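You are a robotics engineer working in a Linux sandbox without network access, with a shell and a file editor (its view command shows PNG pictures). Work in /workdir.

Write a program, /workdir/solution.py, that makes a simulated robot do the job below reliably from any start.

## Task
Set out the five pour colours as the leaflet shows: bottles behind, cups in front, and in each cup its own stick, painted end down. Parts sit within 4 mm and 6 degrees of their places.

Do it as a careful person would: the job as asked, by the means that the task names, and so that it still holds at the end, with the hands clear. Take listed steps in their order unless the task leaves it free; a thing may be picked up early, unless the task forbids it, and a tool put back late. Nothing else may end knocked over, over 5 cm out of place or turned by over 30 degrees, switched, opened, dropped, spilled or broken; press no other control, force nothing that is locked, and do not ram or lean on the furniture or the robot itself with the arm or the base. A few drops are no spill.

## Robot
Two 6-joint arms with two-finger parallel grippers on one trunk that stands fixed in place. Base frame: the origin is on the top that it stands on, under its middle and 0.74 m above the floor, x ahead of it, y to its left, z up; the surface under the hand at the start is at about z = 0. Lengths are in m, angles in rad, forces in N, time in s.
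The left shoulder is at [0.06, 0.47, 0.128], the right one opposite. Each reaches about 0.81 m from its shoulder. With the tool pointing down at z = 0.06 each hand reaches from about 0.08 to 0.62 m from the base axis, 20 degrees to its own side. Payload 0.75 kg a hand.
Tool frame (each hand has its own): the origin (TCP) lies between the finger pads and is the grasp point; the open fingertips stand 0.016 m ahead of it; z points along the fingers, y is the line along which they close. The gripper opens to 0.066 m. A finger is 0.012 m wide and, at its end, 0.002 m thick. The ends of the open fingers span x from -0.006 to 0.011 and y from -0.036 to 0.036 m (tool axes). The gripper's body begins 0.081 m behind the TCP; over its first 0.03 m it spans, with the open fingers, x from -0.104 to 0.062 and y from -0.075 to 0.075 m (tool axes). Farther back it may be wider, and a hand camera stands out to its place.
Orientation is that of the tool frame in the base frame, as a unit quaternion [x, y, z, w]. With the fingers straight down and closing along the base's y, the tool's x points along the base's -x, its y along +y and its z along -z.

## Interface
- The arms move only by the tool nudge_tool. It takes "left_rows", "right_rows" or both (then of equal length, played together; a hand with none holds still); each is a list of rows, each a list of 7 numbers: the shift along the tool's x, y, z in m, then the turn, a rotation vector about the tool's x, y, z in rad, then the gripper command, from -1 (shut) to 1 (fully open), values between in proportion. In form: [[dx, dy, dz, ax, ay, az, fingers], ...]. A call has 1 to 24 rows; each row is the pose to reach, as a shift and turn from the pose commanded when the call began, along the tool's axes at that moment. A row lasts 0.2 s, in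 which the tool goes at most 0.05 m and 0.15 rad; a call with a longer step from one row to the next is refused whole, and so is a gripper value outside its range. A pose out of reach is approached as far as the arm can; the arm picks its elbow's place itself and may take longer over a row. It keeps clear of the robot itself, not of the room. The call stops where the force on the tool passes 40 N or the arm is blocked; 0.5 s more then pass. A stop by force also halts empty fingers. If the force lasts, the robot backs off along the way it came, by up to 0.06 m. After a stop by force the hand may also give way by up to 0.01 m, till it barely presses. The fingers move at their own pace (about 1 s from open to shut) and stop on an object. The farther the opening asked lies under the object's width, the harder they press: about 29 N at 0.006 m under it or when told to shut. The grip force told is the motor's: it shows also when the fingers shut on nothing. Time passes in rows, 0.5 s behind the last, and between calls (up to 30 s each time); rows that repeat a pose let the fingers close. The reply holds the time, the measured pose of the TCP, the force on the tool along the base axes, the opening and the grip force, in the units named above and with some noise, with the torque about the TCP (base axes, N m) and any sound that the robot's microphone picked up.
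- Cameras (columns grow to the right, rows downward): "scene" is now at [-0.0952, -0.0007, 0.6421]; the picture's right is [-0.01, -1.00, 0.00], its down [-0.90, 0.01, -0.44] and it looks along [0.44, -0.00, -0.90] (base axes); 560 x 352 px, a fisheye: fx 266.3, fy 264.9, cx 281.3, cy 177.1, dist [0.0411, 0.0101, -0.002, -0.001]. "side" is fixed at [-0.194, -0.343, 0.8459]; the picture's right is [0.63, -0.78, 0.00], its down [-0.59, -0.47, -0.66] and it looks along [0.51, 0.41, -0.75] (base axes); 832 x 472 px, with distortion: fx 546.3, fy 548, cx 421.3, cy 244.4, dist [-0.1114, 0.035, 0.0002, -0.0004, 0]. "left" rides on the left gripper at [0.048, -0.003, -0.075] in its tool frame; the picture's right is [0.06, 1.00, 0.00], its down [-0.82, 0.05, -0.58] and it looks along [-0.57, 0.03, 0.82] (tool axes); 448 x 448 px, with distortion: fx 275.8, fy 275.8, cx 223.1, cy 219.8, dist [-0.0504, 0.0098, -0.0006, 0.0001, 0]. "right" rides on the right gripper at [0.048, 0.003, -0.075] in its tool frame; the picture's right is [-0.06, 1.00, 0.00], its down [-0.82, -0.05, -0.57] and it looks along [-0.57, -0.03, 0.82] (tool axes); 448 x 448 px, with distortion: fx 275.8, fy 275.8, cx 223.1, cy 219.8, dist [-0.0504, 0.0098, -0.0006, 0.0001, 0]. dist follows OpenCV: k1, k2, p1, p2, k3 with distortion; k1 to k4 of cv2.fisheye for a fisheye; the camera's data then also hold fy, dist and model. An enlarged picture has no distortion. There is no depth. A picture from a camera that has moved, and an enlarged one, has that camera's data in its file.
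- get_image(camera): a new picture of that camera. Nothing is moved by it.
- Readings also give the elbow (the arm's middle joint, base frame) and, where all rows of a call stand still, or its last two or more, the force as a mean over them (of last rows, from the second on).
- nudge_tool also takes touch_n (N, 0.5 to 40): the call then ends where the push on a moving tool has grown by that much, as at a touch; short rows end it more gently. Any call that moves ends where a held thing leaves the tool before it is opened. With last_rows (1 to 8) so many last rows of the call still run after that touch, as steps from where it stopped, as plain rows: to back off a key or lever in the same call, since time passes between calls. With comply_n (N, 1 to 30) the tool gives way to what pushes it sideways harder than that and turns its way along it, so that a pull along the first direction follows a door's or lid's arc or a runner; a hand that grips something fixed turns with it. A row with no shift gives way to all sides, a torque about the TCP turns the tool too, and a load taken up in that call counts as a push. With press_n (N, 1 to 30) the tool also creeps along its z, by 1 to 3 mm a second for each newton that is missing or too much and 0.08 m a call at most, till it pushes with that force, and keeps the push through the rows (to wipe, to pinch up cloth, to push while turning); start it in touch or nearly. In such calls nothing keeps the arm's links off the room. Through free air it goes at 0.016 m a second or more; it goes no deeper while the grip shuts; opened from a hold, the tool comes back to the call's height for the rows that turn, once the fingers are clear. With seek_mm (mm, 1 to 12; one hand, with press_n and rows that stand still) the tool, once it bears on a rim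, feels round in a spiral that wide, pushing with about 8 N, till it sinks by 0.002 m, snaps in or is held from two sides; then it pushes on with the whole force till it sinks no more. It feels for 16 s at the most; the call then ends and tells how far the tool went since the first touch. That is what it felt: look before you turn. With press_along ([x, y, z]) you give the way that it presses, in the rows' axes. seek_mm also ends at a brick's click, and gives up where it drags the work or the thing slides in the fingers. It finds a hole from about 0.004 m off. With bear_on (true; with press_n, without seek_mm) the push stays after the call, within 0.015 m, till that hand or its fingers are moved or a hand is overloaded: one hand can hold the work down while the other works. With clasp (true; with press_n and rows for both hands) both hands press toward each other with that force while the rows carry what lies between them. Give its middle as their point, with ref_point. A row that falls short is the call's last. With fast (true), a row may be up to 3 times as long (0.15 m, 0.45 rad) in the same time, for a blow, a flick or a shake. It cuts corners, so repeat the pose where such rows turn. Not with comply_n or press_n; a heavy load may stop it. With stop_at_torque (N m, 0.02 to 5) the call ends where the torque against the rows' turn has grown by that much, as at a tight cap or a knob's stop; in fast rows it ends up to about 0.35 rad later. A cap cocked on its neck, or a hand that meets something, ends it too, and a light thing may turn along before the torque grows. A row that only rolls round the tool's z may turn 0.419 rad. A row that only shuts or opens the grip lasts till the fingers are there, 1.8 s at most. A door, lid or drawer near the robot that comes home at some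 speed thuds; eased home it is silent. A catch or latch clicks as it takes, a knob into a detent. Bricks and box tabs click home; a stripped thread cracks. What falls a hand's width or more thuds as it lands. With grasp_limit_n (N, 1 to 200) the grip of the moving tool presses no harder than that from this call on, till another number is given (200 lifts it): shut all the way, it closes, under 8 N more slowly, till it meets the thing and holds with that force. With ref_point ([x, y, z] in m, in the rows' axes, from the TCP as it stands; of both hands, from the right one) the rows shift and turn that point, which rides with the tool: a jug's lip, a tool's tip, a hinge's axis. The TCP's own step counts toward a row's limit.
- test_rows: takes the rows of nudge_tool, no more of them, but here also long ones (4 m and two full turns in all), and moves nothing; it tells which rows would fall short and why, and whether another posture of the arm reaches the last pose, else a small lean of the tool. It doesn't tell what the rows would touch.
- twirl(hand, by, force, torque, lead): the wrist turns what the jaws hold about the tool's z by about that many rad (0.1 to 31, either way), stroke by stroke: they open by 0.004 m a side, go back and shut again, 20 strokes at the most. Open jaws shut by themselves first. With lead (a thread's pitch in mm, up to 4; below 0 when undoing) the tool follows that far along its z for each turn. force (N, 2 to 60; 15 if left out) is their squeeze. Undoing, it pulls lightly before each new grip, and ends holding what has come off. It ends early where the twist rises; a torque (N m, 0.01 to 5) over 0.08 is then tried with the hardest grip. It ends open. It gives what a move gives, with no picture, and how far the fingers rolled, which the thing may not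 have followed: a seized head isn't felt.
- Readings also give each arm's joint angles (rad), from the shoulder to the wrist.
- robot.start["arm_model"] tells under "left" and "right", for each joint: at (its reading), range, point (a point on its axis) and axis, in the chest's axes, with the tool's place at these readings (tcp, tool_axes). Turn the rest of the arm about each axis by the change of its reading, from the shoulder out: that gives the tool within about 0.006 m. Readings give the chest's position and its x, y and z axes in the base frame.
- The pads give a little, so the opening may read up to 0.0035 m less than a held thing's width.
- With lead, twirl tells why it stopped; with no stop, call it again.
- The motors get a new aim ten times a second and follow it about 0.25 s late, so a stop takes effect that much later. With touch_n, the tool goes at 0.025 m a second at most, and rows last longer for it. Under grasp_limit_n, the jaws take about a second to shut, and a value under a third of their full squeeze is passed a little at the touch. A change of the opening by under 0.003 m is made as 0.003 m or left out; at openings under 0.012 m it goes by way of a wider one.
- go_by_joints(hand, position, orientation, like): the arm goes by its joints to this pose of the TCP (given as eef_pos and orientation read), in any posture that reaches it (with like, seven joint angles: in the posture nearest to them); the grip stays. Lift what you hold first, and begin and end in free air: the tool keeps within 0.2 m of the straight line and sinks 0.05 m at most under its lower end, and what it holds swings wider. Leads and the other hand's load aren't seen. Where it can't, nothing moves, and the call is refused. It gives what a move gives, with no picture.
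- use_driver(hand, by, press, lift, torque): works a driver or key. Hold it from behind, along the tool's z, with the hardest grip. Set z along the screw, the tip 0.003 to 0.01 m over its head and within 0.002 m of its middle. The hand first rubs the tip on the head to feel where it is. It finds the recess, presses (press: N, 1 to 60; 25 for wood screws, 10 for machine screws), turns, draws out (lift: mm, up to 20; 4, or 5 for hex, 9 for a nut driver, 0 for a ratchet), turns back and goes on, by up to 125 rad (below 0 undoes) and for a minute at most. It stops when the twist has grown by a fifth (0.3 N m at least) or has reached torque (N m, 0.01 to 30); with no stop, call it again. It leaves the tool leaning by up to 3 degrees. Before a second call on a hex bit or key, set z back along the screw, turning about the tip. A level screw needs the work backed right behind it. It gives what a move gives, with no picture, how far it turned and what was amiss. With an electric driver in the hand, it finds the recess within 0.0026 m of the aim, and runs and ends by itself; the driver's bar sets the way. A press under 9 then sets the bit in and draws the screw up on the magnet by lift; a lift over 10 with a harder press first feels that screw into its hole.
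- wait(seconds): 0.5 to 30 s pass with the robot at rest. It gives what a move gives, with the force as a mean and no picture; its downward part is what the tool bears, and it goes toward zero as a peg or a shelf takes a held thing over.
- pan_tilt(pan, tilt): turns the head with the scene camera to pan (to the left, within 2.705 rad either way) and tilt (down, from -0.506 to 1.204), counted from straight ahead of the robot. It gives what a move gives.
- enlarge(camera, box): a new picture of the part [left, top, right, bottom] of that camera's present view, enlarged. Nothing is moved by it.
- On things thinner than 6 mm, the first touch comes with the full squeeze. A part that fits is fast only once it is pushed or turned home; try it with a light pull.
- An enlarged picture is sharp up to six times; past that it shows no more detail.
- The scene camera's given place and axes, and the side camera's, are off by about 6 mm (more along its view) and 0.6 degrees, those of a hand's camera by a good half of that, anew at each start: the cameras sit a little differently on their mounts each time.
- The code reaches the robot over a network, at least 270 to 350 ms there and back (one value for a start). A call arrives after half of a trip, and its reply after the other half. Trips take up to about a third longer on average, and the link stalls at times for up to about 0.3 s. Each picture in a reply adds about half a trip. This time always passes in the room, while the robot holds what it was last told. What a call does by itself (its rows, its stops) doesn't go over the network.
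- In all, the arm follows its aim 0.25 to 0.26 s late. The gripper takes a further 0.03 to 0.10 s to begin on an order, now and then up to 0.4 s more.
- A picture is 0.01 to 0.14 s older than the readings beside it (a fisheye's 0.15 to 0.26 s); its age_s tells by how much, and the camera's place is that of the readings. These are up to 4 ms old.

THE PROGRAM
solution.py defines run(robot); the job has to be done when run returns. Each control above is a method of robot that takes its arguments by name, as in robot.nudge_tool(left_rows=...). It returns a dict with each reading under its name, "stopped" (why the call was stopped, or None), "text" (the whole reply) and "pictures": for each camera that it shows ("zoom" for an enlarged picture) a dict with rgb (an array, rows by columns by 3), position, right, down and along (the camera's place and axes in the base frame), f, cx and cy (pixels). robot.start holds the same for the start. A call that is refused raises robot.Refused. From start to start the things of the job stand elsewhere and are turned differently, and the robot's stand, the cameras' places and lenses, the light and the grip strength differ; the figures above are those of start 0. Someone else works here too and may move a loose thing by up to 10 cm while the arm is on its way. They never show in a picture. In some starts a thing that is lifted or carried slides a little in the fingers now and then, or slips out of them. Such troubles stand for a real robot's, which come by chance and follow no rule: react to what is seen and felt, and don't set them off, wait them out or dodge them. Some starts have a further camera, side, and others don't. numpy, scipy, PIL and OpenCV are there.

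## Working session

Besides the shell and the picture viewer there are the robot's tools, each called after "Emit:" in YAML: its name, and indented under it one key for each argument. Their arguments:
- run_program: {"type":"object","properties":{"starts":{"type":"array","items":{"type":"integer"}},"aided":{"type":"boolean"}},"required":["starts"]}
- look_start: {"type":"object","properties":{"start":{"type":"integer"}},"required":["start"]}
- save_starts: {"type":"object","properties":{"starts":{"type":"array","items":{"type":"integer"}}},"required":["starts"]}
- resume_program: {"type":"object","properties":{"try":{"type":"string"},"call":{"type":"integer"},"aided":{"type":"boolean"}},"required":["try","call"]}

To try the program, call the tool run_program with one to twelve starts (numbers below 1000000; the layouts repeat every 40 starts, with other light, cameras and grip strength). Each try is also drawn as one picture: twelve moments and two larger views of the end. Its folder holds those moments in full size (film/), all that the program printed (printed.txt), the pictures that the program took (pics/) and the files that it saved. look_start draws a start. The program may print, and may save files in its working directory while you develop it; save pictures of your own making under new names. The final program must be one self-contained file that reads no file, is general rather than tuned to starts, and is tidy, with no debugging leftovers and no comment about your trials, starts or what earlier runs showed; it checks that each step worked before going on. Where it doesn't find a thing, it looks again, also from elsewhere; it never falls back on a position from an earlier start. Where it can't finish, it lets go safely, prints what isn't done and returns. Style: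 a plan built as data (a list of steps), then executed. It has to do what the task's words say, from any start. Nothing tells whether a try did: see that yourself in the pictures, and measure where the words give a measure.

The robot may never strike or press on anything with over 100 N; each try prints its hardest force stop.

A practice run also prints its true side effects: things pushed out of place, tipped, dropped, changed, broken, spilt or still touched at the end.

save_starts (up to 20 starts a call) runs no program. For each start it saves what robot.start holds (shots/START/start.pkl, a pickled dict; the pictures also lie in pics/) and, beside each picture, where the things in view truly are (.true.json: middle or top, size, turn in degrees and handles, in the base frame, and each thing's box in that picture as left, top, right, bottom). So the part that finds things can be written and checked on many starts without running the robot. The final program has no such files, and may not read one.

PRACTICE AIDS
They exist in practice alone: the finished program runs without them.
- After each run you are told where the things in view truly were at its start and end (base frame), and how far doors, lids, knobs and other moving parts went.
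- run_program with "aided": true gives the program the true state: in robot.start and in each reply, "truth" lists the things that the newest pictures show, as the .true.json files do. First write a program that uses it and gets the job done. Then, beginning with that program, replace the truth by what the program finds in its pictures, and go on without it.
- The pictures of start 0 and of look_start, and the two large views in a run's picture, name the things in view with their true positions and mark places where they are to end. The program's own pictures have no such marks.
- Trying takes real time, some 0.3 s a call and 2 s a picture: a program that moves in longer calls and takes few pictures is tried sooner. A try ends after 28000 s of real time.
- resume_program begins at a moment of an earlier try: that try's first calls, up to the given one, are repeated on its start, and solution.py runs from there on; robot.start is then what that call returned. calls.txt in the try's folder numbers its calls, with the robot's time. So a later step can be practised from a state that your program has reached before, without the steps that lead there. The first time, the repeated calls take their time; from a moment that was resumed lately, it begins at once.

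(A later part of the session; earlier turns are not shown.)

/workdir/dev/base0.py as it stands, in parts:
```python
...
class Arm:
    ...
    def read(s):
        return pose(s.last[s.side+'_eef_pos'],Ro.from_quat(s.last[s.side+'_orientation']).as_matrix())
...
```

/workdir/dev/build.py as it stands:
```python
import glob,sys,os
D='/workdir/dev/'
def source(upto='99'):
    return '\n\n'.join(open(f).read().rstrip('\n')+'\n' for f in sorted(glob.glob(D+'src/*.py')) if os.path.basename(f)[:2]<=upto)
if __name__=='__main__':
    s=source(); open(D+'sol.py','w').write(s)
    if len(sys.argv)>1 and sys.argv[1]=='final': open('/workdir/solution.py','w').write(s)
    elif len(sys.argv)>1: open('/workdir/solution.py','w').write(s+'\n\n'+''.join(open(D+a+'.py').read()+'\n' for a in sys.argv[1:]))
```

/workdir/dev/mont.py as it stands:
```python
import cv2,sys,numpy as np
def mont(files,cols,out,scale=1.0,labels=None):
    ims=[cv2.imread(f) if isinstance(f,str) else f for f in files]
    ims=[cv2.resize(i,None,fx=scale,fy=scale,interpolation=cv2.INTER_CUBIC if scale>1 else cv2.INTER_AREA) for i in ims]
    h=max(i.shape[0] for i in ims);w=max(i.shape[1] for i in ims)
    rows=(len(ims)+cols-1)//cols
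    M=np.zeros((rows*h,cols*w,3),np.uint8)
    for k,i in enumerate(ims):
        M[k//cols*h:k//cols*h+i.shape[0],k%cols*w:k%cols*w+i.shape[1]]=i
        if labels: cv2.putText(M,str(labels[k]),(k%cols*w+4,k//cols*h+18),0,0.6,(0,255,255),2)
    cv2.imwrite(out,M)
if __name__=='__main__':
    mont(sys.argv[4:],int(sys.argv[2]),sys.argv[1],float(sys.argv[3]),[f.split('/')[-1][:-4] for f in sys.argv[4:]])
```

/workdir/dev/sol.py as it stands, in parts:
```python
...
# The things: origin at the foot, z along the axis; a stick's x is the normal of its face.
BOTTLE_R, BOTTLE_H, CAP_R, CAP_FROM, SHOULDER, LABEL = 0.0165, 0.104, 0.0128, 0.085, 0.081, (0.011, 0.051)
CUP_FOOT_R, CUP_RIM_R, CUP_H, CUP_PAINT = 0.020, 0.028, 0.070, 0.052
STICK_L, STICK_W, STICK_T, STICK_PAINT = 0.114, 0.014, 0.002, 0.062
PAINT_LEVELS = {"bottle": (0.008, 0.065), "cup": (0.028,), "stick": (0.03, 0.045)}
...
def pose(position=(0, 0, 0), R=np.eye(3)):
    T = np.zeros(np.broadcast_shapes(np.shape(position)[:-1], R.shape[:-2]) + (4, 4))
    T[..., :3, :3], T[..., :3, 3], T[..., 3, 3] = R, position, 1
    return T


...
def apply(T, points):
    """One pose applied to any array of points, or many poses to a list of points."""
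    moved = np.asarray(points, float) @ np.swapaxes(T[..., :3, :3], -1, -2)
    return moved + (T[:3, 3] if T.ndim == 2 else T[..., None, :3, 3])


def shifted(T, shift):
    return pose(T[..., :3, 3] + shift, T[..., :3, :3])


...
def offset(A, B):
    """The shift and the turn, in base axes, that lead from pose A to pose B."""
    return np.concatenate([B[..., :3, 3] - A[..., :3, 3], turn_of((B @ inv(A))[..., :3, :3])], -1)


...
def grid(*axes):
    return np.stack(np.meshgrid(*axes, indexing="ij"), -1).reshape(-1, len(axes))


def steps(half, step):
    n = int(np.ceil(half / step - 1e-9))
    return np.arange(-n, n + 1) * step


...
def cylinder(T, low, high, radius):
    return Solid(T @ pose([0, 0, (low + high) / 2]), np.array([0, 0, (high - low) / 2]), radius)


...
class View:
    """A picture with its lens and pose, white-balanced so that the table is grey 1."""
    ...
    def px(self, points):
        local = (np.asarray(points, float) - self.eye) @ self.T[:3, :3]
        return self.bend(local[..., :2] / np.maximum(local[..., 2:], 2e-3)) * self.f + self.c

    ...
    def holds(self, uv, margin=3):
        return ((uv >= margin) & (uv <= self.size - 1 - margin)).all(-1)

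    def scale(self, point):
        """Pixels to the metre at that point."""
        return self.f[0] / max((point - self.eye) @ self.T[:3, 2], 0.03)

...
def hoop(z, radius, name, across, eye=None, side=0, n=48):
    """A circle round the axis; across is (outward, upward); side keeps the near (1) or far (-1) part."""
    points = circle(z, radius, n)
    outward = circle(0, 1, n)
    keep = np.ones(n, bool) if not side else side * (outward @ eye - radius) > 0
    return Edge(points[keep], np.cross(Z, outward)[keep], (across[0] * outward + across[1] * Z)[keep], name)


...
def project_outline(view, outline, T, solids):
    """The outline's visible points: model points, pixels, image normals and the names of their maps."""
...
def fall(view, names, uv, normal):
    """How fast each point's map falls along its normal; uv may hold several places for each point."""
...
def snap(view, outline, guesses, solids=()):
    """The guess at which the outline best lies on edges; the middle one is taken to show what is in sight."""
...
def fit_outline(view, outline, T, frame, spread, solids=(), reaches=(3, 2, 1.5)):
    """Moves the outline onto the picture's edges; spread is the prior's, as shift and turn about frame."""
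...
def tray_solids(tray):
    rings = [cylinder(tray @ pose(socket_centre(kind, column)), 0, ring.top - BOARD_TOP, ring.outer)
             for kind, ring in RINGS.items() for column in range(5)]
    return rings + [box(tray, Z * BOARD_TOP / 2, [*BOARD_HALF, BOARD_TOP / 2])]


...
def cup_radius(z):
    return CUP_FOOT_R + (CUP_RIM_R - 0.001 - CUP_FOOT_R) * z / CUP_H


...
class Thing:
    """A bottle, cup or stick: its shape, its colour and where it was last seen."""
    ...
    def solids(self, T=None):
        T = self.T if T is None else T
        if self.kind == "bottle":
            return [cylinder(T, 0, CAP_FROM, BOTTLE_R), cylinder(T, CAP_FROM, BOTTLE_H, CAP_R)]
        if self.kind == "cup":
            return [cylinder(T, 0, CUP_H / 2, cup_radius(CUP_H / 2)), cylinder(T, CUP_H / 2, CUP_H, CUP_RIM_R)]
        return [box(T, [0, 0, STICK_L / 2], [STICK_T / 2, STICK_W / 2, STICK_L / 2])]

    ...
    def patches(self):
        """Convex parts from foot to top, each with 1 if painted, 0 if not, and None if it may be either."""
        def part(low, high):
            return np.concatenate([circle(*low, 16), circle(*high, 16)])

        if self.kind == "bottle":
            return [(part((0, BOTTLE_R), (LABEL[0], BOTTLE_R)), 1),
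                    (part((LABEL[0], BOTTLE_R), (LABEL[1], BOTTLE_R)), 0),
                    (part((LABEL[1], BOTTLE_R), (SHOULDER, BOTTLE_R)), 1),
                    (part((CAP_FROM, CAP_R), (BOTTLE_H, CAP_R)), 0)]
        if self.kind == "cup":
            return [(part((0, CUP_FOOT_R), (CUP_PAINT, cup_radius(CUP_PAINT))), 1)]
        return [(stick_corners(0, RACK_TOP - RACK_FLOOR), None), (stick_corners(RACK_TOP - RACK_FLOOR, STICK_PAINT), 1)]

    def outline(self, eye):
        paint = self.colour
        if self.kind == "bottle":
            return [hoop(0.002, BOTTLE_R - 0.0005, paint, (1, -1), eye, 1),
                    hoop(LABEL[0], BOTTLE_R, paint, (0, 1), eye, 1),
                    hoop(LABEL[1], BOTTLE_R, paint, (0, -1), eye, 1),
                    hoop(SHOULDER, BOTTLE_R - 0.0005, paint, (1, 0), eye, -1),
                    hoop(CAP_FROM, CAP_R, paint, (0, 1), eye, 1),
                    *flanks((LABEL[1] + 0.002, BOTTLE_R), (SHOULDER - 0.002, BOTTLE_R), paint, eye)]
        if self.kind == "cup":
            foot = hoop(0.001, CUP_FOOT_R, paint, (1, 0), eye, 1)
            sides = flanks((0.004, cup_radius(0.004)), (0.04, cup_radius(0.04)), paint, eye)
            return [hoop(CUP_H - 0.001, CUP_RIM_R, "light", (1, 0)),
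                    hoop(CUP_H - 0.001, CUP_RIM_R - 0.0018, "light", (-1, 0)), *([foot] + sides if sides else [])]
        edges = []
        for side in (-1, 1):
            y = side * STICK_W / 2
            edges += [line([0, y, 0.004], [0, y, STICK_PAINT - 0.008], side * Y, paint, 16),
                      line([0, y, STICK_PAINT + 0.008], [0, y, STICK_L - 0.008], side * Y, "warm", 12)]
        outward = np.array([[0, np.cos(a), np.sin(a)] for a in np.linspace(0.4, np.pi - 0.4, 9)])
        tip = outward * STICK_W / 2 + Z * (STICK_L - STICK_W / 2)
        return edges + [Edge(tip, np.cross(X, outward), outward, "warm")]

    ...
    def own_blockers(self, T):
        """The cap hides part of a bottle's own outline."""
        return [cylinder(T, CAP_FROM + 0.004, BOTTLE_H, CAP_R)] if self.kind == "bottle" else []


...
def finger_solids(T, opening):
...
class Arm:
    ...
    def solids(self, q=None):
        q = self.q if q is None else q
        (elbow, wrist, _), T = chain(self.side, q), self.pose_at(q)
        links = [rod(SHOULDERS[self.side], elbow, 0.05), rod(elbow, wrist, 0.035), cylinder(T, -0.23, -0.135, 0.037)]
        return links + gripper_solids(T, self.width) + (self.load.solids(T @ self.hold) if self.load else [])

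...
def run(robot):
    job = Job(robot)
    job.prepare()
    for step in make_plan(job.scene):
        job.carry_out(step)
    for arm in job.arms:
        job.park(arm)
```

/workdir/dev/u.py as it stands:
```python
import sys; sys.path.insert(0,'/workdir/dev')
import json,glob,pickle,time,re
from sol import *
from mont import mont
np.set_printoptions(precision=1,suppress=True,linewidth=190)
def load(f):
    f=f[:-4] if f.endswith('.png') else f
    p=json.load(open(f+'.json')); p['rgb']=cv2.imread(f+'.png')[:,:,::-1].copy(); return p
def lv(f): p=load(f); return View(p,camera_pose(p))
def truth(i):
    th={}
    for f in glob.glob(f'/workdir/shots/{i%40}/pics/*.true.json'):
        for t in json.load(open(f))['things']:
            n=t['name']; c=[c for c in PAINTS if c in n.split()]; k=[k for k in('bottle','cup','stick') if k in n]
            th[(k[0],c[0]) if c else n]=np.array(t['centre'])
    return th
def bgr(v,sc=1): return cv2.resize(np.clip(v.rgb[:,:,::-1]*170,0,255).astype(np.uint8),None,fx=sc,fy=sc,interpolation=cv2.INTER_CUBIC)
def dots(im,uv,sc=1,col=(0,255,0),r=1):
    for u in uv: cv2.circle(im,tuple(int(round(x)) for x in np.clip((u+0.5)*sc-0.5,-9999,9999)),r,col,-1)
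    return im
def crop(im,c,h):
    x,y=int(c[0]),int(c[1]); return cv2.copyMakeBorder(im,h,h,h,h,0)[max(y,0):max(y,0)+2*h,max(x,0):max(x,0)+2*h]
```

```bash
cd /workdir
grep -v "^  File\|^    [a-z~^]" runs/008_start0/log.txt | cut -c1-190 | head -150
```

```text
2/5s    travel left [249.2 516.4 282.7] miss [ 0.8  0.6 -2.7  2.   6.   0. ]
5/12s    travel right [ 248.7 -516.7  283.7] miss [ 1.3 -0.3 -3.7  2.   8.   2. ]
8/14s    fit tray_outline 696 0.97 moved [-2.6 -0.4  5.4  1.7 -3.6  4.5] 
9/14s    fit tray_outline 717 1.00 moved [ 0.3 -0.   5.   2.6 -5.9  5.6] 
11/14s    fit card_outline 68 0.94 moved [-2.  -2.8  0.6 -2.8  4.5 12.8] 
12/14s    fit card_outline 62 0.86 moved [-0.6 -0.3  0.2 -4.4  2.1 -6.7] 
15/14s ['copper', 'teal', 'violet', 'berry', 'gold'] [307.7 159.5   0. ]
15/14s    the copper bottle err [0.9 0.6 0. ] tilt 0.0/0
15/14s    the teal bottle err [ 0.  -0.9 -0. ] tilt 0.0/0
15/14s    the violet bottle err [-0.7  0.1  0. ] tilt 0.0/0
15/14s    the berry bottle err [-1.5 -0.5  0. ] tilt 0.0/0
15/14s    the gold bottle err [-0.2  1.1  0. ] tilt 0.0/0
15/14s    the copper cup err [ 3.6  3.2 -0. ] tilt 0.0/0
15/14s    the teal cup err [ 0.3  0.9 -0. ] tilt 0.0/0
15/14s    the violet cup err [ 0.8  0.7 -0. ] tilt 0.0/0
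15/14s    the berry cup err [-0.  1.  0.] tilt 0.0/0
15/14s    the gold cup err [ 1.4  3.1 -0. ] tilt 0.0/0
15/14s    the copper stick err [ 0.   0.8 -0. ] tilt 0.0/3
15/14s    the teal stick err [-0.5  1.9 -0. ] tilt 0.0/3
15/14s    the violet stick err [ 2.3  0.7 -0. ] tilt 0.0/3
15/14s    the berry stick err [-0.3  0.1 -0. ] tilt 0.0/3
15/14s    the gold stick err [-1.1  1.4 -0. ] tilt 0.0/3
16/14s    fit finger_outline 72 1.00 moved [-0.2  0.2  0.5  1.5 -3.7 -1.4] 
18/27s    travel left [253.1 353.1 204.5] miss [ 1.6 -1.8 -1.3  1.   5.7  0.7]
19/27s    fit tray_outline 228 0.93 moved [ 10.5  -1.9 -15.9  99.4 -86.1  61.3] 
19/27s    learn left True [ 16.7  22.4  -2.4 104.8   5.1  71.8] [14, 1, 0, 2, 3, -2, 5, 5, 2, 95, 51, -71, 0, 0, 0, 0, 1, 0]
22/38s    travel left [257.9 -14.  204.4] miss [1.2 3.4 1.6 6.5 2.6 1.8]
23/38s    fit tray_outline 493 0.96 moved [ 0.5  1.2  0.2 10.4 22.8 15.3] 
23/38s    learn left True [-8.   1.7  0.3  4.5  6.2 -0.4] [11, 6, -2, 3, 2, -14, -4, 2, 1, 92, 59, -91, -1, 0, 0, -4, -1, -1]
27/54s    travel left [346.   34.7 199.6] miss [ -1.1   0.1   6.4 -11.8  -2.   -1.3]
28/54s    fit tray_outline 366 0.92 moved [-0.2  0.9  0.6  8.5 -7.7 -2.2] 
28/54s    learn left True [ 1.9  1.   0.2 10.9 -3.   2. ] [14, 8, -5, 10, -2, -18, -5, -3, 9, 90, 57, -98, 1, 0, -2, 1, 2, -1]
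31/66s    travel left [185.5 154.6 173.5] miss [ 0.   0.9 -0.1  2.6 -7.1 -4. ]
32/66s    fit tray_outline 548 0.97 moved [  0.8   0.9   0.2   5.2 -10.4   2.9] 
32/66s    learn left True [ 0.9  0.3  0.8  2.3  1.8 -2.7] [14, 8, -1, 8, -2, -18, -5, 0, 13, 90, 53, -97, 0, 0, 0, -1, 3, -1]
36/81s    travel left [262.5 447.4 164.7] miss [ 1.3  0.5 -1.3 -4.4  8.4  4. ]
37/81s    fit tray_outline 564 0.79 moved [ 0.6  0.7  0.5  4.4 -3.5  5. ] 
37/81s    learn left True [ 1.   0.6 -0.8  5.1 -3.1 -7. ] [14, 8, -7, 12, 1, -19, -6, -7, 6, 90, 61, -96, 1, 0, -2, 1, 2, -1]
39/87s    travel left [247.9 517.  281. ] miss [ 2.1 -0.  -1.  -5.3  2.1 -0.1]
40/87s    fit finger_outline 68 0.94 moved [-0.4 -0.1  1.9  0.9  2.7  0.3] 
42/96s    travel right [278.2 -53.1 203.4] miss [ 1.8 -1.3 -0.2 -3.3 -0.2  2.9]
43/96s    fit tray_outline 548 0.94 moved [  2.9  -1.1   9.3  44.3 -55.6  -3.9] 
43/96s    learn right True [ 9.6 10.4  1.2 19.6  6.9  4.6] [9, 5, 1, -1, 2, 4, -2, 1, -1, 14, -16, -3, 0, 0, 0, 0, 0, 0]
45/103s    travel right [373.5  54.3 170. ] miss [-1.3  1.4  3.3  8.   0.   1.7]
46/103s    fit tray_outline 604 0.96 moved [-0.7  1.4  0.2  5.3 -4.9 -7.3] 
46/103s    learn right True [ 2.2 -0.1 -0.  -5.   4.7  7.1] [11, 8, -1, 0, 0, 4, -3, -1, -4, 15, -4, -4, 1, 1, -1, -3, -4, 0]
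48/112s    travel right [ 278.1 -121.6  168.2] miss [-0.5  2.8  5.1 15.3 -2.6 -6.2]
49/112s    fit tray_outline 433 0.83 moved [ 1.   1.5  2.5 13.7 11.  -9. ] 
49/112s    learn right True [-0.3  0.6  0.7 -2.8 -0.7 -0.9] [10, 8, 0, -1, 0, 0, -5, 1, -6, 16, -4, -9, 1, 0, 0, -3, -4, 0]
52/122s    travel right [258.9  12.7 207.3] miss [ 0.2 -3.  -1.3 -8.7  6.3  3.5]
53/122s    fit tray_outline 289 0.95 moved [-0.8  0.3  0.  -3.2  7.  13.7] 
53/122s    learn right True [-0.8 -0.1  0.   2.6 -3.5  0.2] [11, 8, 0, 2, -3, 2, -4, 5, -6, 15, -5, -7, 1, 0, -1, -5, -4, 0]
55/128s    travel right [233.5 -17.1 170.8] miss [ 0.2 -0.3  2.6  3.4 -5.4  2.5]
56/128s    fit tray_outline 663 0.92 moved [ 0.6  0.7  0.1 -0.1 -2.8 -0.1] 
56/128s    learn right True [-0.1 -0.7 -0.1  0.5  1.7  0.3] [11, 7, -1, 1, -3, 3, -3, 4, -6, 15, -6, -5, 1, 0, -2, -4, -3, 0]
59/139s    travel right [ 248.8 -515.6  284.6] miss [ 1.2 -1.4 -4.6  4.1 21.  -8.3]
59/139s STEP Step(kind='bottle', colour='violet', column=2) real 86
59/139s  PICK left the violet bottle tilt 30 [397.  -93.8   0. ] err [-0.7  0.1  0. ] tilt 0.0/0
62/150s    travel left [382.1 -67.9 123.2] miss [-0.3 -0.1  4.6 -6.6 -0.7 -2.3]
63/150s    fit bottle_violet 75 0.79 moved [ 2.3 -2.9 -6.  19.3  9.5  0. ] err [ 2.2 -2.8 -6. ] tilt 1.2/0
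64/152s       glide l [ 1.3  0.4 -0.1  2.  -6.4 -2.9] F [-6.2 10.3 -1.8] w 55.9
65/155s       glide l [ 0.   0.2  0.2 -0.7 -3.  -0.2] F [-6.  11.1 -0.8] w 55.9
66/157s    fingers left 30.1 15.8 [-5.9 11.3  0.3]
67/159s       glide l [  1.7  -1.5  11.1 -17.3  -9.5   7.7] F [-5.1  8.5 -2.5] w 30.1
68/159s    fit bottle_violet 44 0.80 moved [ 0.5 -0.1 -0.8  1.8 -0.2 -0.7] err [ 1.  -1.9 -4.3] tilt 2.4/1
68/159s    hold True [ 0.1  0.3 -2.1 -0.6  1.4  1.1]
68/159s  PLACE left the violet bottle [343.7 159.7  12. ]
71/170s    travel left [347.2 158.8 109.3] miss [  0.2   0.    8.5 -14.7 -13.8   6.7]
72/170s    fit bottle_violet 50 0.79 moved [  0.9  -0.9  -1.3 -10.   12.6  -0.2] err [ 2.5  0.3 -3.9] tilt 0.8/3
72/170s    hold True [ -1.2  -0.7   0.1  10.6 -29.4  -5.8]
72/170s    fit tray_outline 92 0.66 moved [ 1.1  0.2 -0.4 -3.5 -7.6 -3.6] 
72/170s    learn left True [-0.4 -0.4  0.1 -0.4  1.4 -0.3] [14, 8, -6, 11, 1, -20, -6, -6, 7, 90, 59, -98, 1, 0, -2, 0, 2, -1]
73/172s       glide l [ 1.  -0.9  1.6  1.4 -4.   0.2] F [-0.5 -0.8 -4.7] w 29.8
74/174s       glide l [-0.3  0.4 -1.4  2.8  3.6 -8.5] F [-2.4  5.8 -0.9] w 29.8
75/175s       glide l [ 0.2  0.1 -1.2 -1.6  1.6 -1.4] F [ 1.1 -1.4  0.2] w 29.8
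76/177s       glide l [-0.1  0.1 -0.8  2.1  0.6 -0.1] F [ 1.  -1.6  0.7] w 29.8
77/178s       glide l [-0.6  0.4 -0.5  4.4  0.2 -1.4] F [0.1 0.  1.9] w 29.8
78/180s       glide l [-0.3 -0.  -0.3  3.6  1.7  7.9] F [ 0.6 -0.8  2.4] w 29.8
79/182s       glide l [-0.2  0.1 -0.8 -2.7  1.3  7.6] F [0.1 0.5 3. ] w 29.8
80/183s    fingers left 47.8 0.0 [ 0.7 -1.4  1.5]
81/186s       glide l [-0.4  0.1 -1.1  2.3  5.3  1.3] F [ 0.9 -0.7 -4. ] w 47.8
82/186s    fit bottle_violet 67 0.89 moved [ 4.9 -1.3 -6.7 -1.1  5.8  0. ] err [ 3.7 -0.2 -6.7] tilt 0.3/0
82/186s  PICK left the violet bottle tilt -0 [347.6 159.5   5.3] err [ 3.7 -0.2 -6.7] tilt 0.3/0
84/192s    travel left [351.2 156.9 141. ] miss [-0.5  0.8 -0.7  6.8  2.   5. ]
85/192s    fit bottle_violet 41 0.59 moved [ 0.3  0.1  2.1  1.5 -4.9 -0. ] err [-0.2 -0.2 -4.6] tilt 0.1/0
86/195s       glide l [-0.2 -0.6  0.1 -7.3  0.6  6.9] F [ 0.6 -0.5  2.2] w 55.8
87/198s       glide l [ 0.3 -0.1 -0.1 -0.3 -0.4 -0.4] F [ 0.7 -0.7  4. ] w 55.8
88/200s    fingers left 30.8 16.4 [-1.8  1.6  2.7]
89/202s       glide l [ 0.  -0.2  3.2 -4.9 -2.4 -0.7] F [ 0.2 -1.6 -5.1] w 30.8
90/202s    fit bottle_violet 59 0.64 moved [ -0.9  -0.1   4.8 -26.1 -11.    0.4] err [ 0.2 -1.  -4.9] tilt 1.4/0
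90/202s    hold True [ 0.4 -0.6  1.1 13.1 14.9 -0.2]
90/202s  PLACE left the violet bottle [343.7 159.7  12. ]
91/204s    travel left [344.6 159.2 113.8] miss [-0.  -0.9  4.1 -7.5 -8.  -5.4]
92/204s    fit bottle_violet 47 0.57 moved [ 0.4 -0.1 -0.1 -0.4 -3.4 -0.1] err [ 0.6 -1.  -5.2] tilt 0.5/1
92/204s    hold True [-0.3  0.2  0.1 -2.3 -2.5  0.1]
92/204s    fit tray_outline 126 0.65 moved [  1.1  -0.1   0.3  -3.7 -14.9  -3.7] 
92/204s    learn left True [ 0.1 -0.2 -0.5 -3.3  1.4  0. ] [14, 8, -6, 11, 3, -18, -5, -6, 6, 90, 59, -96, 0, 0, -2, 1, 1, -1]
93/207s       glide l [ 0.1 -0.   0.1  1.9  0.3 -4.9] F [ 4.8 -6.3 -0.4] w 30.8
94/209s       glide l [ 0.2  0.4 -1.2  3.5  0.7  2.9] F [ 0.9 -0.7  2.3] w 30.8
95/211s       glide l [ 0.3  0.2 -0.9  4.   1.9  3.1] F [1.1 0.4 2.8] w 30.8
96/212s    fingers left 47.8 0.0 [-2.1  2.6  0.6]
97/214s       glide l [ 0.1  0.3 -1.7  3.1  0.6  5.6] F [ 1.7 -0.3 -4.2] w 47.8
98/214s    fit bottle_violet 48 0.69 moved [  0.9  -1.5  -4.1 -10.   -4.8   0. ] err [ 0.2 -1.  -4.1] tilt 0.6/0
98/214s STEP Step(kind='bottle', colour='berry', column=3) real 142
98/214s  PICK right the berry bottle tilt 20 [ 186.2 -120.7    0. ] err [-1.5 -0.5  0. ] tilt 0.0/0
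100/223s    travel left [247.9 516.1 283.2] miss [  2.1   0.9  -3.2 -11.5  16.8   1.1]
103/233s    travel right [ 179.8 -141.   132.3] miss [-0.1  2.1 -0.2  3.5 -3.6  1.6]
104/233s    fit bottle_berry 92 0.80 moved [  1.2   3.   -6.8 -13.5   6.7  -0. ] err [ 0.   3.1 -6.8] tilt 0.9/0
105/235s       glide r [ 0.2 -0.2 -0.1 -1.   4.3  4.3] F [-1.5 -5.9 -0.8] w 55.9
106/238s       glide r [ 0.2  1.1  1.2  5.6 -2.   2.3] F [ 0.1 -0.1  3.9] w 55.9
107/239s       glide r [-0.1 -1.   0.2 -3.   0.  -0.1] F [-0.6 -2.5 -1.7] w 55.9
108/242s    fingers right 30.3 16.9 [-1.9 -2.   0.2]
109/244s       glide r [-0.7  0.8  3.6 13.   7.1 -7.9] F [-0.6 -1.5 -5.5] w 30.3
110/244s    fit bottle_berry 70 0.80 moved [  0.3   0.3  -1.6 -11.2   4.2   0.1] err [ 0.4  2.4 -4.7] tilt 2.2/1
110/244s    hold True [ 0.1 -0.2 -2.9 -0.3 11.9 -0. ]
110/244s  PLACE right the berry bottle [344.2  79.7  12. ]
112/252s    travel right [347.3  83.2 114.2] miss [-0.9  0.9  3.   4.1  0.3 -0.2]
113/252s    fit bottle_berry 55 0.59 moved [ -0.5  -0.4   2.8  27.6 -11.   -0.2] err [ 1.5  2.3 -4.6] tilt 0.8/1
113/252s    hold True [ 0.5  0.2  0.4 -3.8 10.6  1.5]
113/252s    fit tray_outline 161 0.74 moved [0.3 0.8 0.2 8.  2.6 1.8] 
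113/252s    learn right True [-0.3  0.1  0.2 -0.4 -1.9 -0.8] [11, 8, -1, 1, -3, 3, -3, 4, -6, 15, -5, -4, 1, 0, -2, -4, -3, 0]
114/254s       glide r [  0.5   0.9   9.9  11.4 -11.7   4.7] F [3.5 8.8 0.6] w 30.3
115/256s       glide r [-0.1  0.4  5.7 10.7 -9.  -0.7] F [ 2.2  3.3 -2.8] w 30.3
116/257s       glide r [-0.4  0.8  2.9  9.5 -2.9  0.2] F [ 7.1 13.2  0.4] w 30.3
117/259s       glide r [ 0.3 -0.6  3.   3.4 -4.2 -0.6] F [ 6.2 10.9 -0.7] w 30.3
118/260s       glide r [ 0.7 -0.3  5.3  3.4 -4.2 -0.4] F [ 4.   8.2 -0.9] w 30.3
119/262s       glide r [-0.1  0.4 -0.8  4.7  1.6 -0. ] F [ 5.1 10.4 -0.1] w 30.3
120/264s       glide r [-0.3 -0.1 -0.1  2.   2.3  0.7] F [1.3 3.3 1.8] w 30.3
121/266s    fingers right 48.3 0.0 [4.  6.9 1.8]
122/268s       glide r [ 0.  -1.7  0.4 -5.5 -3.3 -0.7] F [ 7.1 12.1  0.6] w 48.3
123/268s    fit bottle_berry 62 0.85 moved [ 2.2  3.3 -5.9  1.9 -5.  -0. ] err [ 1.4  2.2 -5.9] tilt 0.3/0
123/268s  PICK left the berry bottle tilt -0 [346.3  82.1   6.1] err [ 1.4  2.2 -5.9] tilt 0.3/0
126/280s    travel right [ 246.  -516.7  284.8] miss [ 4.  -0.3 -4.8 11.8 25.7  4.4]
129/290s    travel left [346.9  78.6 141.1] miss [ 0.7  0.9 -0.  -0.4  3.1  3.4]
130/290s    fit bottle_berry 43 0.61 moved [ -0.4  -1.5  -0.2 -17.7   0.8  -0.1] err [ 0.  -1.3 -6. ] tilt 0.9/0
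131/292s       glide l [-3.7 -2.6 -0.5 -1.9 -1.9 -2. ] F [ 0.2 -0.3  2.7] w 55.8
132/294s       glide l [-0.8 -0.4  3.  -0.6  0.4 -1. ] F [ 2.  -2.9  2.3] w 55.8
133/295s       glide l [-0.2 -0.6  2.7 -2.5 -3.1 -1.2] F [-2.1  3.7 -2.5] w 55.8
134/296s       glide l [ 0.2 -0.4  0.6 -2.5 -2.9 -1.7] F [-2.8  3.  -2.8] w 55.8
135/299s       glide l [ 0.6  0.2 -1.9  2.2 -0.6  3.7] F [ 0.9 -0.4  2.9] w 55.8
136/301s       glide l [-0.4  0.   0.5  4.3  2.8 -0. ] F [ 0.2 -1.2  2.8] w 55.8
137/303s    fingers left 30.8 16.6 [ 0.9 -0.7  6. ]
138/305s       glide l [ -0.2   0.3   8.  -12.7  -8.4   0.3] F [ 0.4 -1.9 -5.9] w 30.8
139/305s    fit bottle_berry 41 0.46 moved [-0.2 -0.4 -1.3 -3.1  8.4 -0. ] err [-0.5 -0.5 -2.9] tilt 0.8/1
139/305s    hold True [ 1.3 -0.4 -3.2  8.4  3.1  0.1]
139/305s  PLACE left the berry bottle [344.2  79.7  12. ]
140/308s    travel left [346.2  77.3 104.8] miss [  0.1  -0.3   7.4 -14.1  -9.    4.7]
141/308s    fit bottle_berry 47 0.51 moved [ -0.3  -0.5   2.3 -18.9  -6.1   0.2] err [-0.7 -0.7 -4.4] tilt 2.2/1
141/308s    hold True [ 0.9 -0.5  2.   7.6 21.7 -0.1]
141/308s    fit tray_outline 93 0.54 moved [-0.5 -0.4 -1.7 -1.5 13.1  1.2] 
```

```bash
cd /workdir/runs/008_start0; python3 ../../dev/mont.py ../../dev/m.png 3 0.7 fits/063_bottle_violet.jpg fits/072_bottle_violet.jpg fits/072_tray*.jpg fits/082_bottle_violet.jpg fits/104_bottle_berry.jpg fits/130_bottle_berry.jpg; grep -v "glide\|^  File\|^    [a-z~^]" log.txt | cut -c1-170 | tail -42
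```

```text
151/323s    fit bottle_berry 44 0.63 moved [-0.9 -0.1 -0.1 -3.3  4.8 -0.1] err [-0.5 -1.4 -5.5] tilt 0.9/0
154/330s    fingers left 30.8 16.0 [0.6 0.  4.2]
156/332s    fit bottle_berry 38 0.42 moved [  0.1   0.6   6.5 -28.8 -29.5   0.3] err [-0.7  0.5 -3.7] tilt 1.7/0
156/332s    hold True [ 2.8  0.4 -1.  -3.6 38.9  0.1]
156/332s  PLACE left the berry bottle [344.2  79.7  12. ]
157/335s    travel left [346.   77.  115.6] miss [ 0.2  0.1  0.6 -2.1 -4.7 -0.8]
158/335s    fit bottle_berry 47 0.53 moved [ -1.1  -0.8   9.6 -55.9 -25.1   0.7] err [-0.5 -1.2 -5.1] tilt 1.4/1
158/335s    hold True [ -2.1  -1.4   0.6  16.9 -18.9  -0.6]
158/335s    fit tray_outline 111 0.58 moved [-0.6 -0.3 -1.4 -1.1 13.2  3.2] 
158/335s    learn left True [-0.   0.3  0.6  4.7 -2.1 -0.3] [14, 8, -6, 10, -1, -20, -6, -5, 7, 90, 60, -97, 1, 0, -2, 0, 3, -1]
165/346s    fingers left 47.8 0.0 [-1.5  1.8  1.5]
167/349s    fit bottle_berry 44 0.64 moved [  1.4  -1.6  -4.8 -11.8  -3.9  -0. ] err [ 0.7 -0.  -4.8] tilt 0.7/0
167/349s  PICK left the berry bottle tilt -0 [345.5  79.1   7.2] err [ 0.7 -0.  -4.8] tilt 0.7/0
168/352s    travel left [347.5  78.5 146.2] miss [-0.5 -0.1 -4.   3.4  0.4  1.4]
169/352s    fit bottle_berry 44 0.63 moved [-0.5 -0.3 -0.6 -4.1  2.3 -0. ] err [ 0.3 -0.1 -5.5] tilt 0.9/0
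173/361s    fingers left 30.8 16.2 [-0.2  0.5  0. ]
175/363s    fit bottle_berry 46 0.51 moved [ -0.7  -0.2   3.7 -16.8  -7.4   0.5] err [-1.2 -0.7 -3.5] tilt 1.2/0
175/363s    hold True [ 1.7 -0.7 -2.4  5.2 22.4 -0.2]
175/363s STEP Step(kind='bottle', colour='teal', column=1) real 247
175/363s  PICK right the teal bottle tilt -0 [ 538.1 -180.1    0. ] err [ 0.  -0.9 -0. ] tilt 0.0/0
178/376s    travel left [249.2 516.2 280.9] miss [ 0.8  0.8 -0.9 -4.   8.   1.9]
181/386s    travel right [ 538.4 -175.6  134.7] miss [ 0.7 -1.7  0.3  1.  -1.4 -1. ]
182/386s    fit bottle_teal 48 0.47 moved [ 0.8  2.2 -5.6 13.3  0.7  0. ] err [-0.1  0.6 -5.6] tilt 0.8/0
192/404s    fingers right 30.8 15.9 [5.9 2.  0. ]
194/406s    fit bottle_teal 37 0.43 moved [ 0.3  0.7  2.7 29.6 -9.4 -0.3] err [-0.2  0.7 -3.2] tilt 0.6/0
194/406s    hold True [ 0.5 -0.  -2.9 -1.1  8.9  0. ]
194/406s  PLACE right the teal bottle [130.  -0.   0.]
197/419s    travel right [131.2   0.5  85.6] miss [ 1.1  1.6  1.5  3.1 -0.3 -3.8]
198/419s    fit bottle_teal 40 0.48 moved [-0.  -0.   1.2  4.  -5.7 -0. ] err [-0.5  0.6 -2.3] tilt 0.3/1
198/419s    hold True [-0.  -0.  -1.2  0.6 -6.9  0.1]
198/419s    fit tray_outline 295 0.84 moved [-0.4 -0.2  0.7  0.7 -4.4  0.5] 
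198/419s    learn right True [ 0.4  0.3  0.  -0.7  2.8 -0.5] [11, 8, -3, -1, -3, 3, -3, 2, -7, 16, -4, -5, 1, 0, -2, -4, -3, 0]
205/430s    fingers right 47.8 0.1 [0.  0.9 2.4]
207/433s    fit bottle_teal 40 0.38 moved [ 1.5  1.6 -5.7 13.7 -6.9  0. ] err [ 0.1  1.4 -5.7] tilt 0.9/0
207/433s  PICK left the teal bottle tilt -0 [130.5   0.6  -5.7] err [ 0.1  1.4 -5.7] tilt 0.9/0
210/444s    travel right [ 248.8 -516.7  281.7] miss [ 1.2 -0.3 -1.7  4.4  6.7  0.1]
210/444s TROUBLE the left arm finds no clear way
210/444s Traceback (most recent call last):
         ~~~~^^^^^^^^^^^^
<run_path>.Trouble: the left arm finds no clear way

210/444s END real 320
```

View /workdir/dev/m.png

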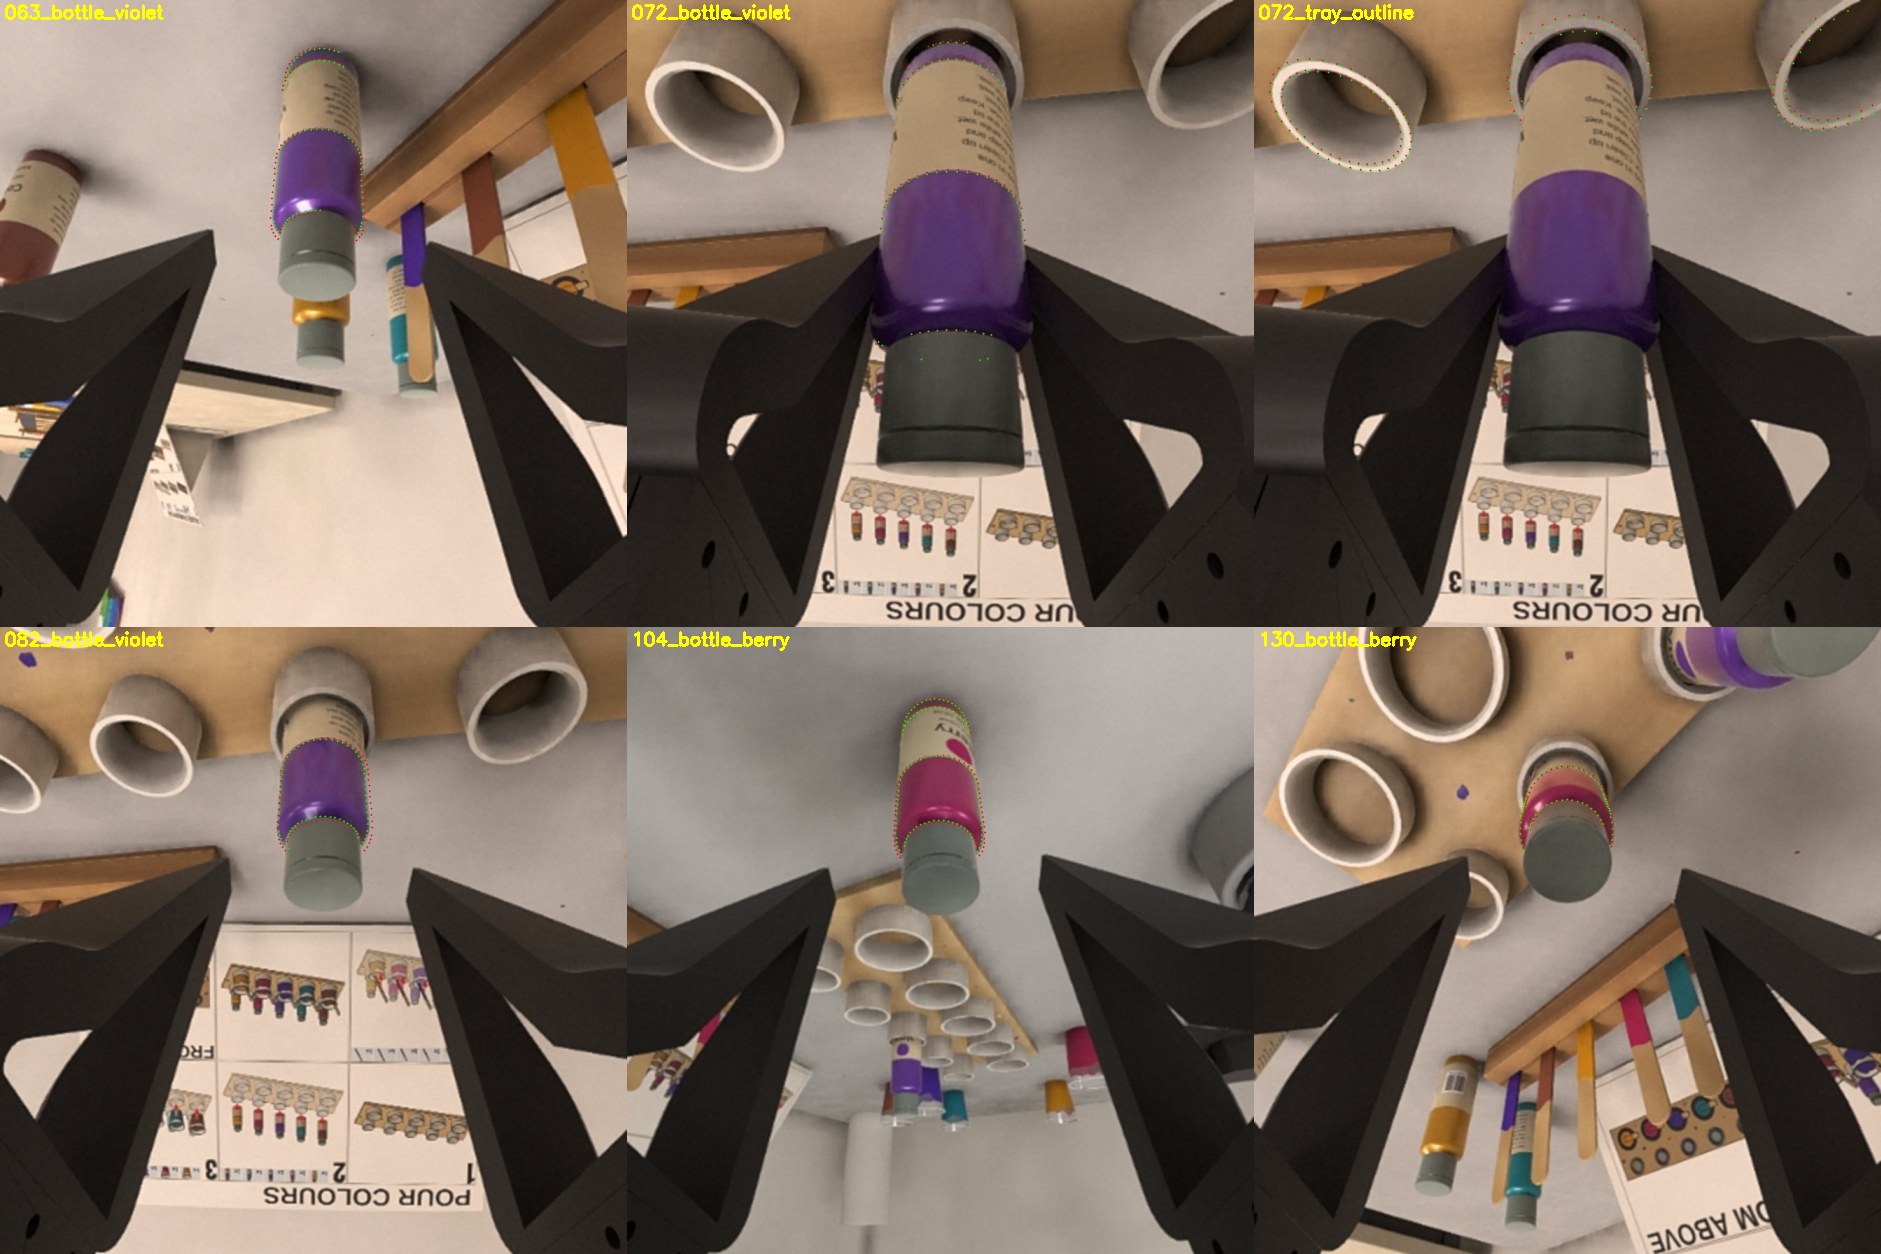

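```bash
cd /workdir/dev; python3 - <<'E'
p='/workdir/dev/src/10_base.py'; s=open(p).read()
a=s.index('BOTTLE_R, BOTTLE_H'); b=s.index('STICK_L, STICK_W')
s=s[:a]+'''BOTTLE_R, BOTTLE_H, BOTTLE_HEEL, SHOULDER = 0.016, 0.104, 0.003, 0.079
LABEL_FROM, LABEL_TO, CAP_R, CAP_FROM = 0.011, 0.051, 0.0125, 0.085
CUP_FOOT_R, CUP_TOP_R, CUP_RIM_R, CUP_LIP_R, CUP_H, CUP_PAINT = 0.020, 0.027, 0.0285, 0.0265, 0.069, 0.052
'''+s[b:]
open(p,'w').write(s)
p='/workdir/dev/src/30_shapes.py'; s=open(p).read()
s=s.replace('LABEL[0]','LABEL_FROM').replace('LABEL[1]','LABEL_TO').replace('(CUP_RIM_R - 0.001 - CUP_FOOT_R)','(CUP_TOP_R - CUP_FOOT_R)')
s=s.replace('hoop(0.002, BOTTLE_R - 0.0005, paint, (1, -1), eye, 1)','hoop(BOTTLE_HEEL, BOTTLE_R, paint, (0, -1), eye, 1)').replace('hoop(SHOULDER, BOTTLE_R - 0.0005,','hoop(SHOULDER, BOTTLE_R,')
s=s.replace('''                    hoop(CAP_FROM, CAP_R, paint, (0, 1), eye, 1),
''','''                    hoop(CAP_FROM, CAP_R, paint, (0, 1), eye, 1),
                    hoop(BOTTLE_H - 0.0005, CAP_R, "light", (-1, 0), eye, -1),
''')
s=s.replace('''[hoop(CUP_H - 0.001, CUP_RIM_R, "light", (1, 0)),
                    hoop(CUP_H - 0.001, CUP_RIM_R - 0.0018, "light", (-1, 0)), *(''','''[hoop(CUP_H, CUP_RIM_R, "light", (1, 0)),
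                    hoop(CUP_H, CUP_LIP_R, "light", (-1, 0)), *(''')
s=s.replace("cylinder(T, CAP_FROM + 0.004, BOTTLE_H, CAP_R)]","cylinder(T, CAP_FROM + 0.002, BOTTLE_H - 0.001, CAP_R - 0.0005)]")
open(p,'w').write(s)
E
python3 build.py
cat > shape.py <<'E'
# calibrate shape constants on recorded pictures with truth:  shape.py kind run...
from u import *
import sol
HALF=dict(bottle=.052,cup=.035,stick=.057)
def records(runs):
    for r in runs:
        for d in sorted(glob.glob(f'/workdir/runs/{r}*')):
            for e in pickle.load(open(d+'/rec.pkl','rb')): e['dir']=d; yield e
def cases(kind,runs,minscale=1200):
    for e in records(runs):
        if e['kind']=='learn' or e['C'] is None or e['picture']['call']<60 and e['kind']=='look': continue
        v=View(e['picture'],e['T'],e['white'])
        for k,t in e['truth'].items():
            if k[0]==kind and t['call']==e['picture']['call'] and t['tilt']==0 and round(t['centre'][2]-HALF[kind],3) in(0,0.012):
                T=pose(apply(e['C'],t['centre'])-Z*HALF[kind]); th=Thing(*k)
                if v.scale(T[:3,3]+Z*.05)>minscale and v.holds(v.px(apply(T,[[0,0,0],[0,0,.08]])),15).all():
                    S=tray_solids(e['tray'])+[s for kk,TT in e['things'].items() if kk!=k and TT is not None for s in Thing(*kk).solids(TT)]
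                    if e['kind']=='look': S+=finger_solids(e['tool'],e['width'])
                    yield dict(v=v,th=th,T=T,S=S,name=e['dir'][-10:]+'/%d'%e['picture']['call'])
if __name__=='__main__':
    kind=sys.argv[1]; C=list(cases(kind,sys.argv[2:],900 if kind=='cup' else 1200)); print(len(C))
    names=dict(bottle='BOTTLE_R BOTTLE_HEEL SHOULDER LABEL_FROM LABEL_TO CAP_R CAP_FROM BOTTLE_H',cup='CUP_FOOT_R CUP_TOP_R CUP_RIM_R CUP_LIP_R CUP_H')[kind].split()
    def score():
        s=0
        for c in C:
            p,uv,n,nm=project_outline(c['v'],c['th'].outline,c['F'],c['S']+c['th'].own_blockers(c['F']))
            if len(p): s+=np.clip(fall(c['v'],nm,uv[:,None],n),0,.15).mean()
        return s
    for it in range(4):
        for c in C:
            T=snap(c['v'],c['th'].outline,shifted(c['T'],grid(steps(.004,.0005),steps(.004,.0005),[0])),c['S'])
            f=fit_outline(c['v'],c['th'].outline,T,T,[.003,.003,.0002,.002,.002,.002],c['S']+c['th'].own_blockers(T)); c['F']=f.T; c['share']=f.share
        C=[c for c in C if c['share']>0.2]
        print(len(C),'share',np.percentile([c['share'] for c in C],[10,50,90]).round(2).tolist(),'xy',np.std([offset(c['T'],c['F'])[:2] for c in C],0)*1e3,{n:round(getattr(sol,n)*1e3,2) for n in names})
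        for n in names:
            x=getattr(sol,n); ds=np.array([0,-.15,.15,-.4,.4,-1,1])*1e-3*(1 if n.endswith('_R') else 2); sc=[]
            for d in ds: setattr(sol,n,x+d); sc.append(score())
            setattr(sol,n,x+ds[np.argmax(sc)])
    ims=[]
    for c in sorted(C,key=lambda c:-c['v'].scale(c['T'][:3,3]))[:12]:
        sc=2500/c['v'].scale(c['T'][:3,3]+Z*.05)*1.3; im=dots(bgr(c['v'],sc),project_outline(c['v'],c['th'].outline,c['F'],c['S']+c['th'].own_blockers(c['F']))[1],sc); ims.append(crop(im,c['v'].px(apply(c['F'],Z*.05))*sc,180))
    mont(ims,6,f'm_{kind}.png')
E
(time python3 shape.py bottle 008) 2>&1 & python3 shape.py cup 008; wait; python3 mont.py m.png 1 0.85 m_bottle.png m_cup.png
```

```text
2
2 share [0.63, 0.64, 0.65] xy [0.1 0.1] {'CUP_FOOT_R': 20.0, 'CUP_TOP_R': 27.0, 'CUP_RIM_R': 28.5, 'CUP_LIP_R': 26.5, 'CUP_H': 69.0}
2 share [0.98, 0.98, 0.99] xy [0.1 0. ] {'CUP_FOOT_R': np.float64(20.15), 'CUP_TOP_R': np.float64(28.0), 'CUP_RIM_R': np.float64(29.5), 'CUP_LIP_R': np.float64(26.9), 'CUP_H': np.float64(69.0)}
2 share [0.97, 0.98, 0.98] xy [0.1 0. ] {'CUP_FOOT_R': np.float64(20.3), 'CUP_TOP_R': np.float64(28.4), 'CUP_RIM_R': np.float64(29.5), 'CUP_LIP_R': np.float64(27.05), 'CUP_H': np.float64(69.0)}
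2 share [0.97, 0.98, 0.98] xy [0. 0.] {'CUP_FOOT_R': np.float64(20.15), 'CUP_TOP_R': np.float64(28.8), 'CUP_RIM_R': np.float64(29.5), 'CUP_LIP_R': np.float64(27.05), 'CUP_H': np.float64(69.0)}
19
16 share [0.45, 0.62, 0.71] xy [0.6 1.1] {'BOTTLE_R': 16.0, 'BOTTLE_HEEL': 3.0, 'SHOULDER': 79.0, 'LABEL_FROM': 11.0, 'LABEL_TO': 51.0, 'CAP_R': 12.5, 'CAP_FROM': 85.0, 'BOTTLE_H': 104.0}
16 share [0.68, 0.81, 0.92] xy [0.5 0.9] {'BOTTLE_R': np.float64(15.6), 'BOTTLE_HEEL': np.float64(2.2), 'SHOULDER': np.float64(79.0), 'LABEL_FROM': np.float64(9.0), 'LABEL_TO': np.float64(50.7), 'CAP_R': np.float64(12.65), 'CAP_FROM': np.float64(84.2), 'BOTTLE_H': np.float64(103.7)}
16 share [0.68, 0.81, 0.93] xy [0.5 1. ] {'BOTTLE_R': np.float64(15.45), 'BOTTLE_HEEL': np.float64(1.9), 'SHOULDER': np.float64(79.3), 'LABEL_FROM': np.float64(8.7), 'LABEL_TO': np.float64(50.4), 'CAP_R': np.float64(12.65), 'CAP_FROM': np.float64(84.2), 'BOTTLE_H': np.float64(103.7)}
16 share [0.67, 0.81, 0.93] xy [0.5 1. ] {'BOTTLE_R': np.float64(15.45), 'BOTTLE_HEEL': np.float64(1.9), 'SHOULDER': np.float64(79.3), 'LABEL_FROM': np.float64(9.0), 'LABEL_TO': np.float64(50.4), 'CAP_R': np.float64(12.65), 'CAP_FROM': np.float64(84.2), 'BOTTLE_H': np.float64(103.7)}

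real	0m17.477s
user	0m17.019s
sys	0m0.226s
```

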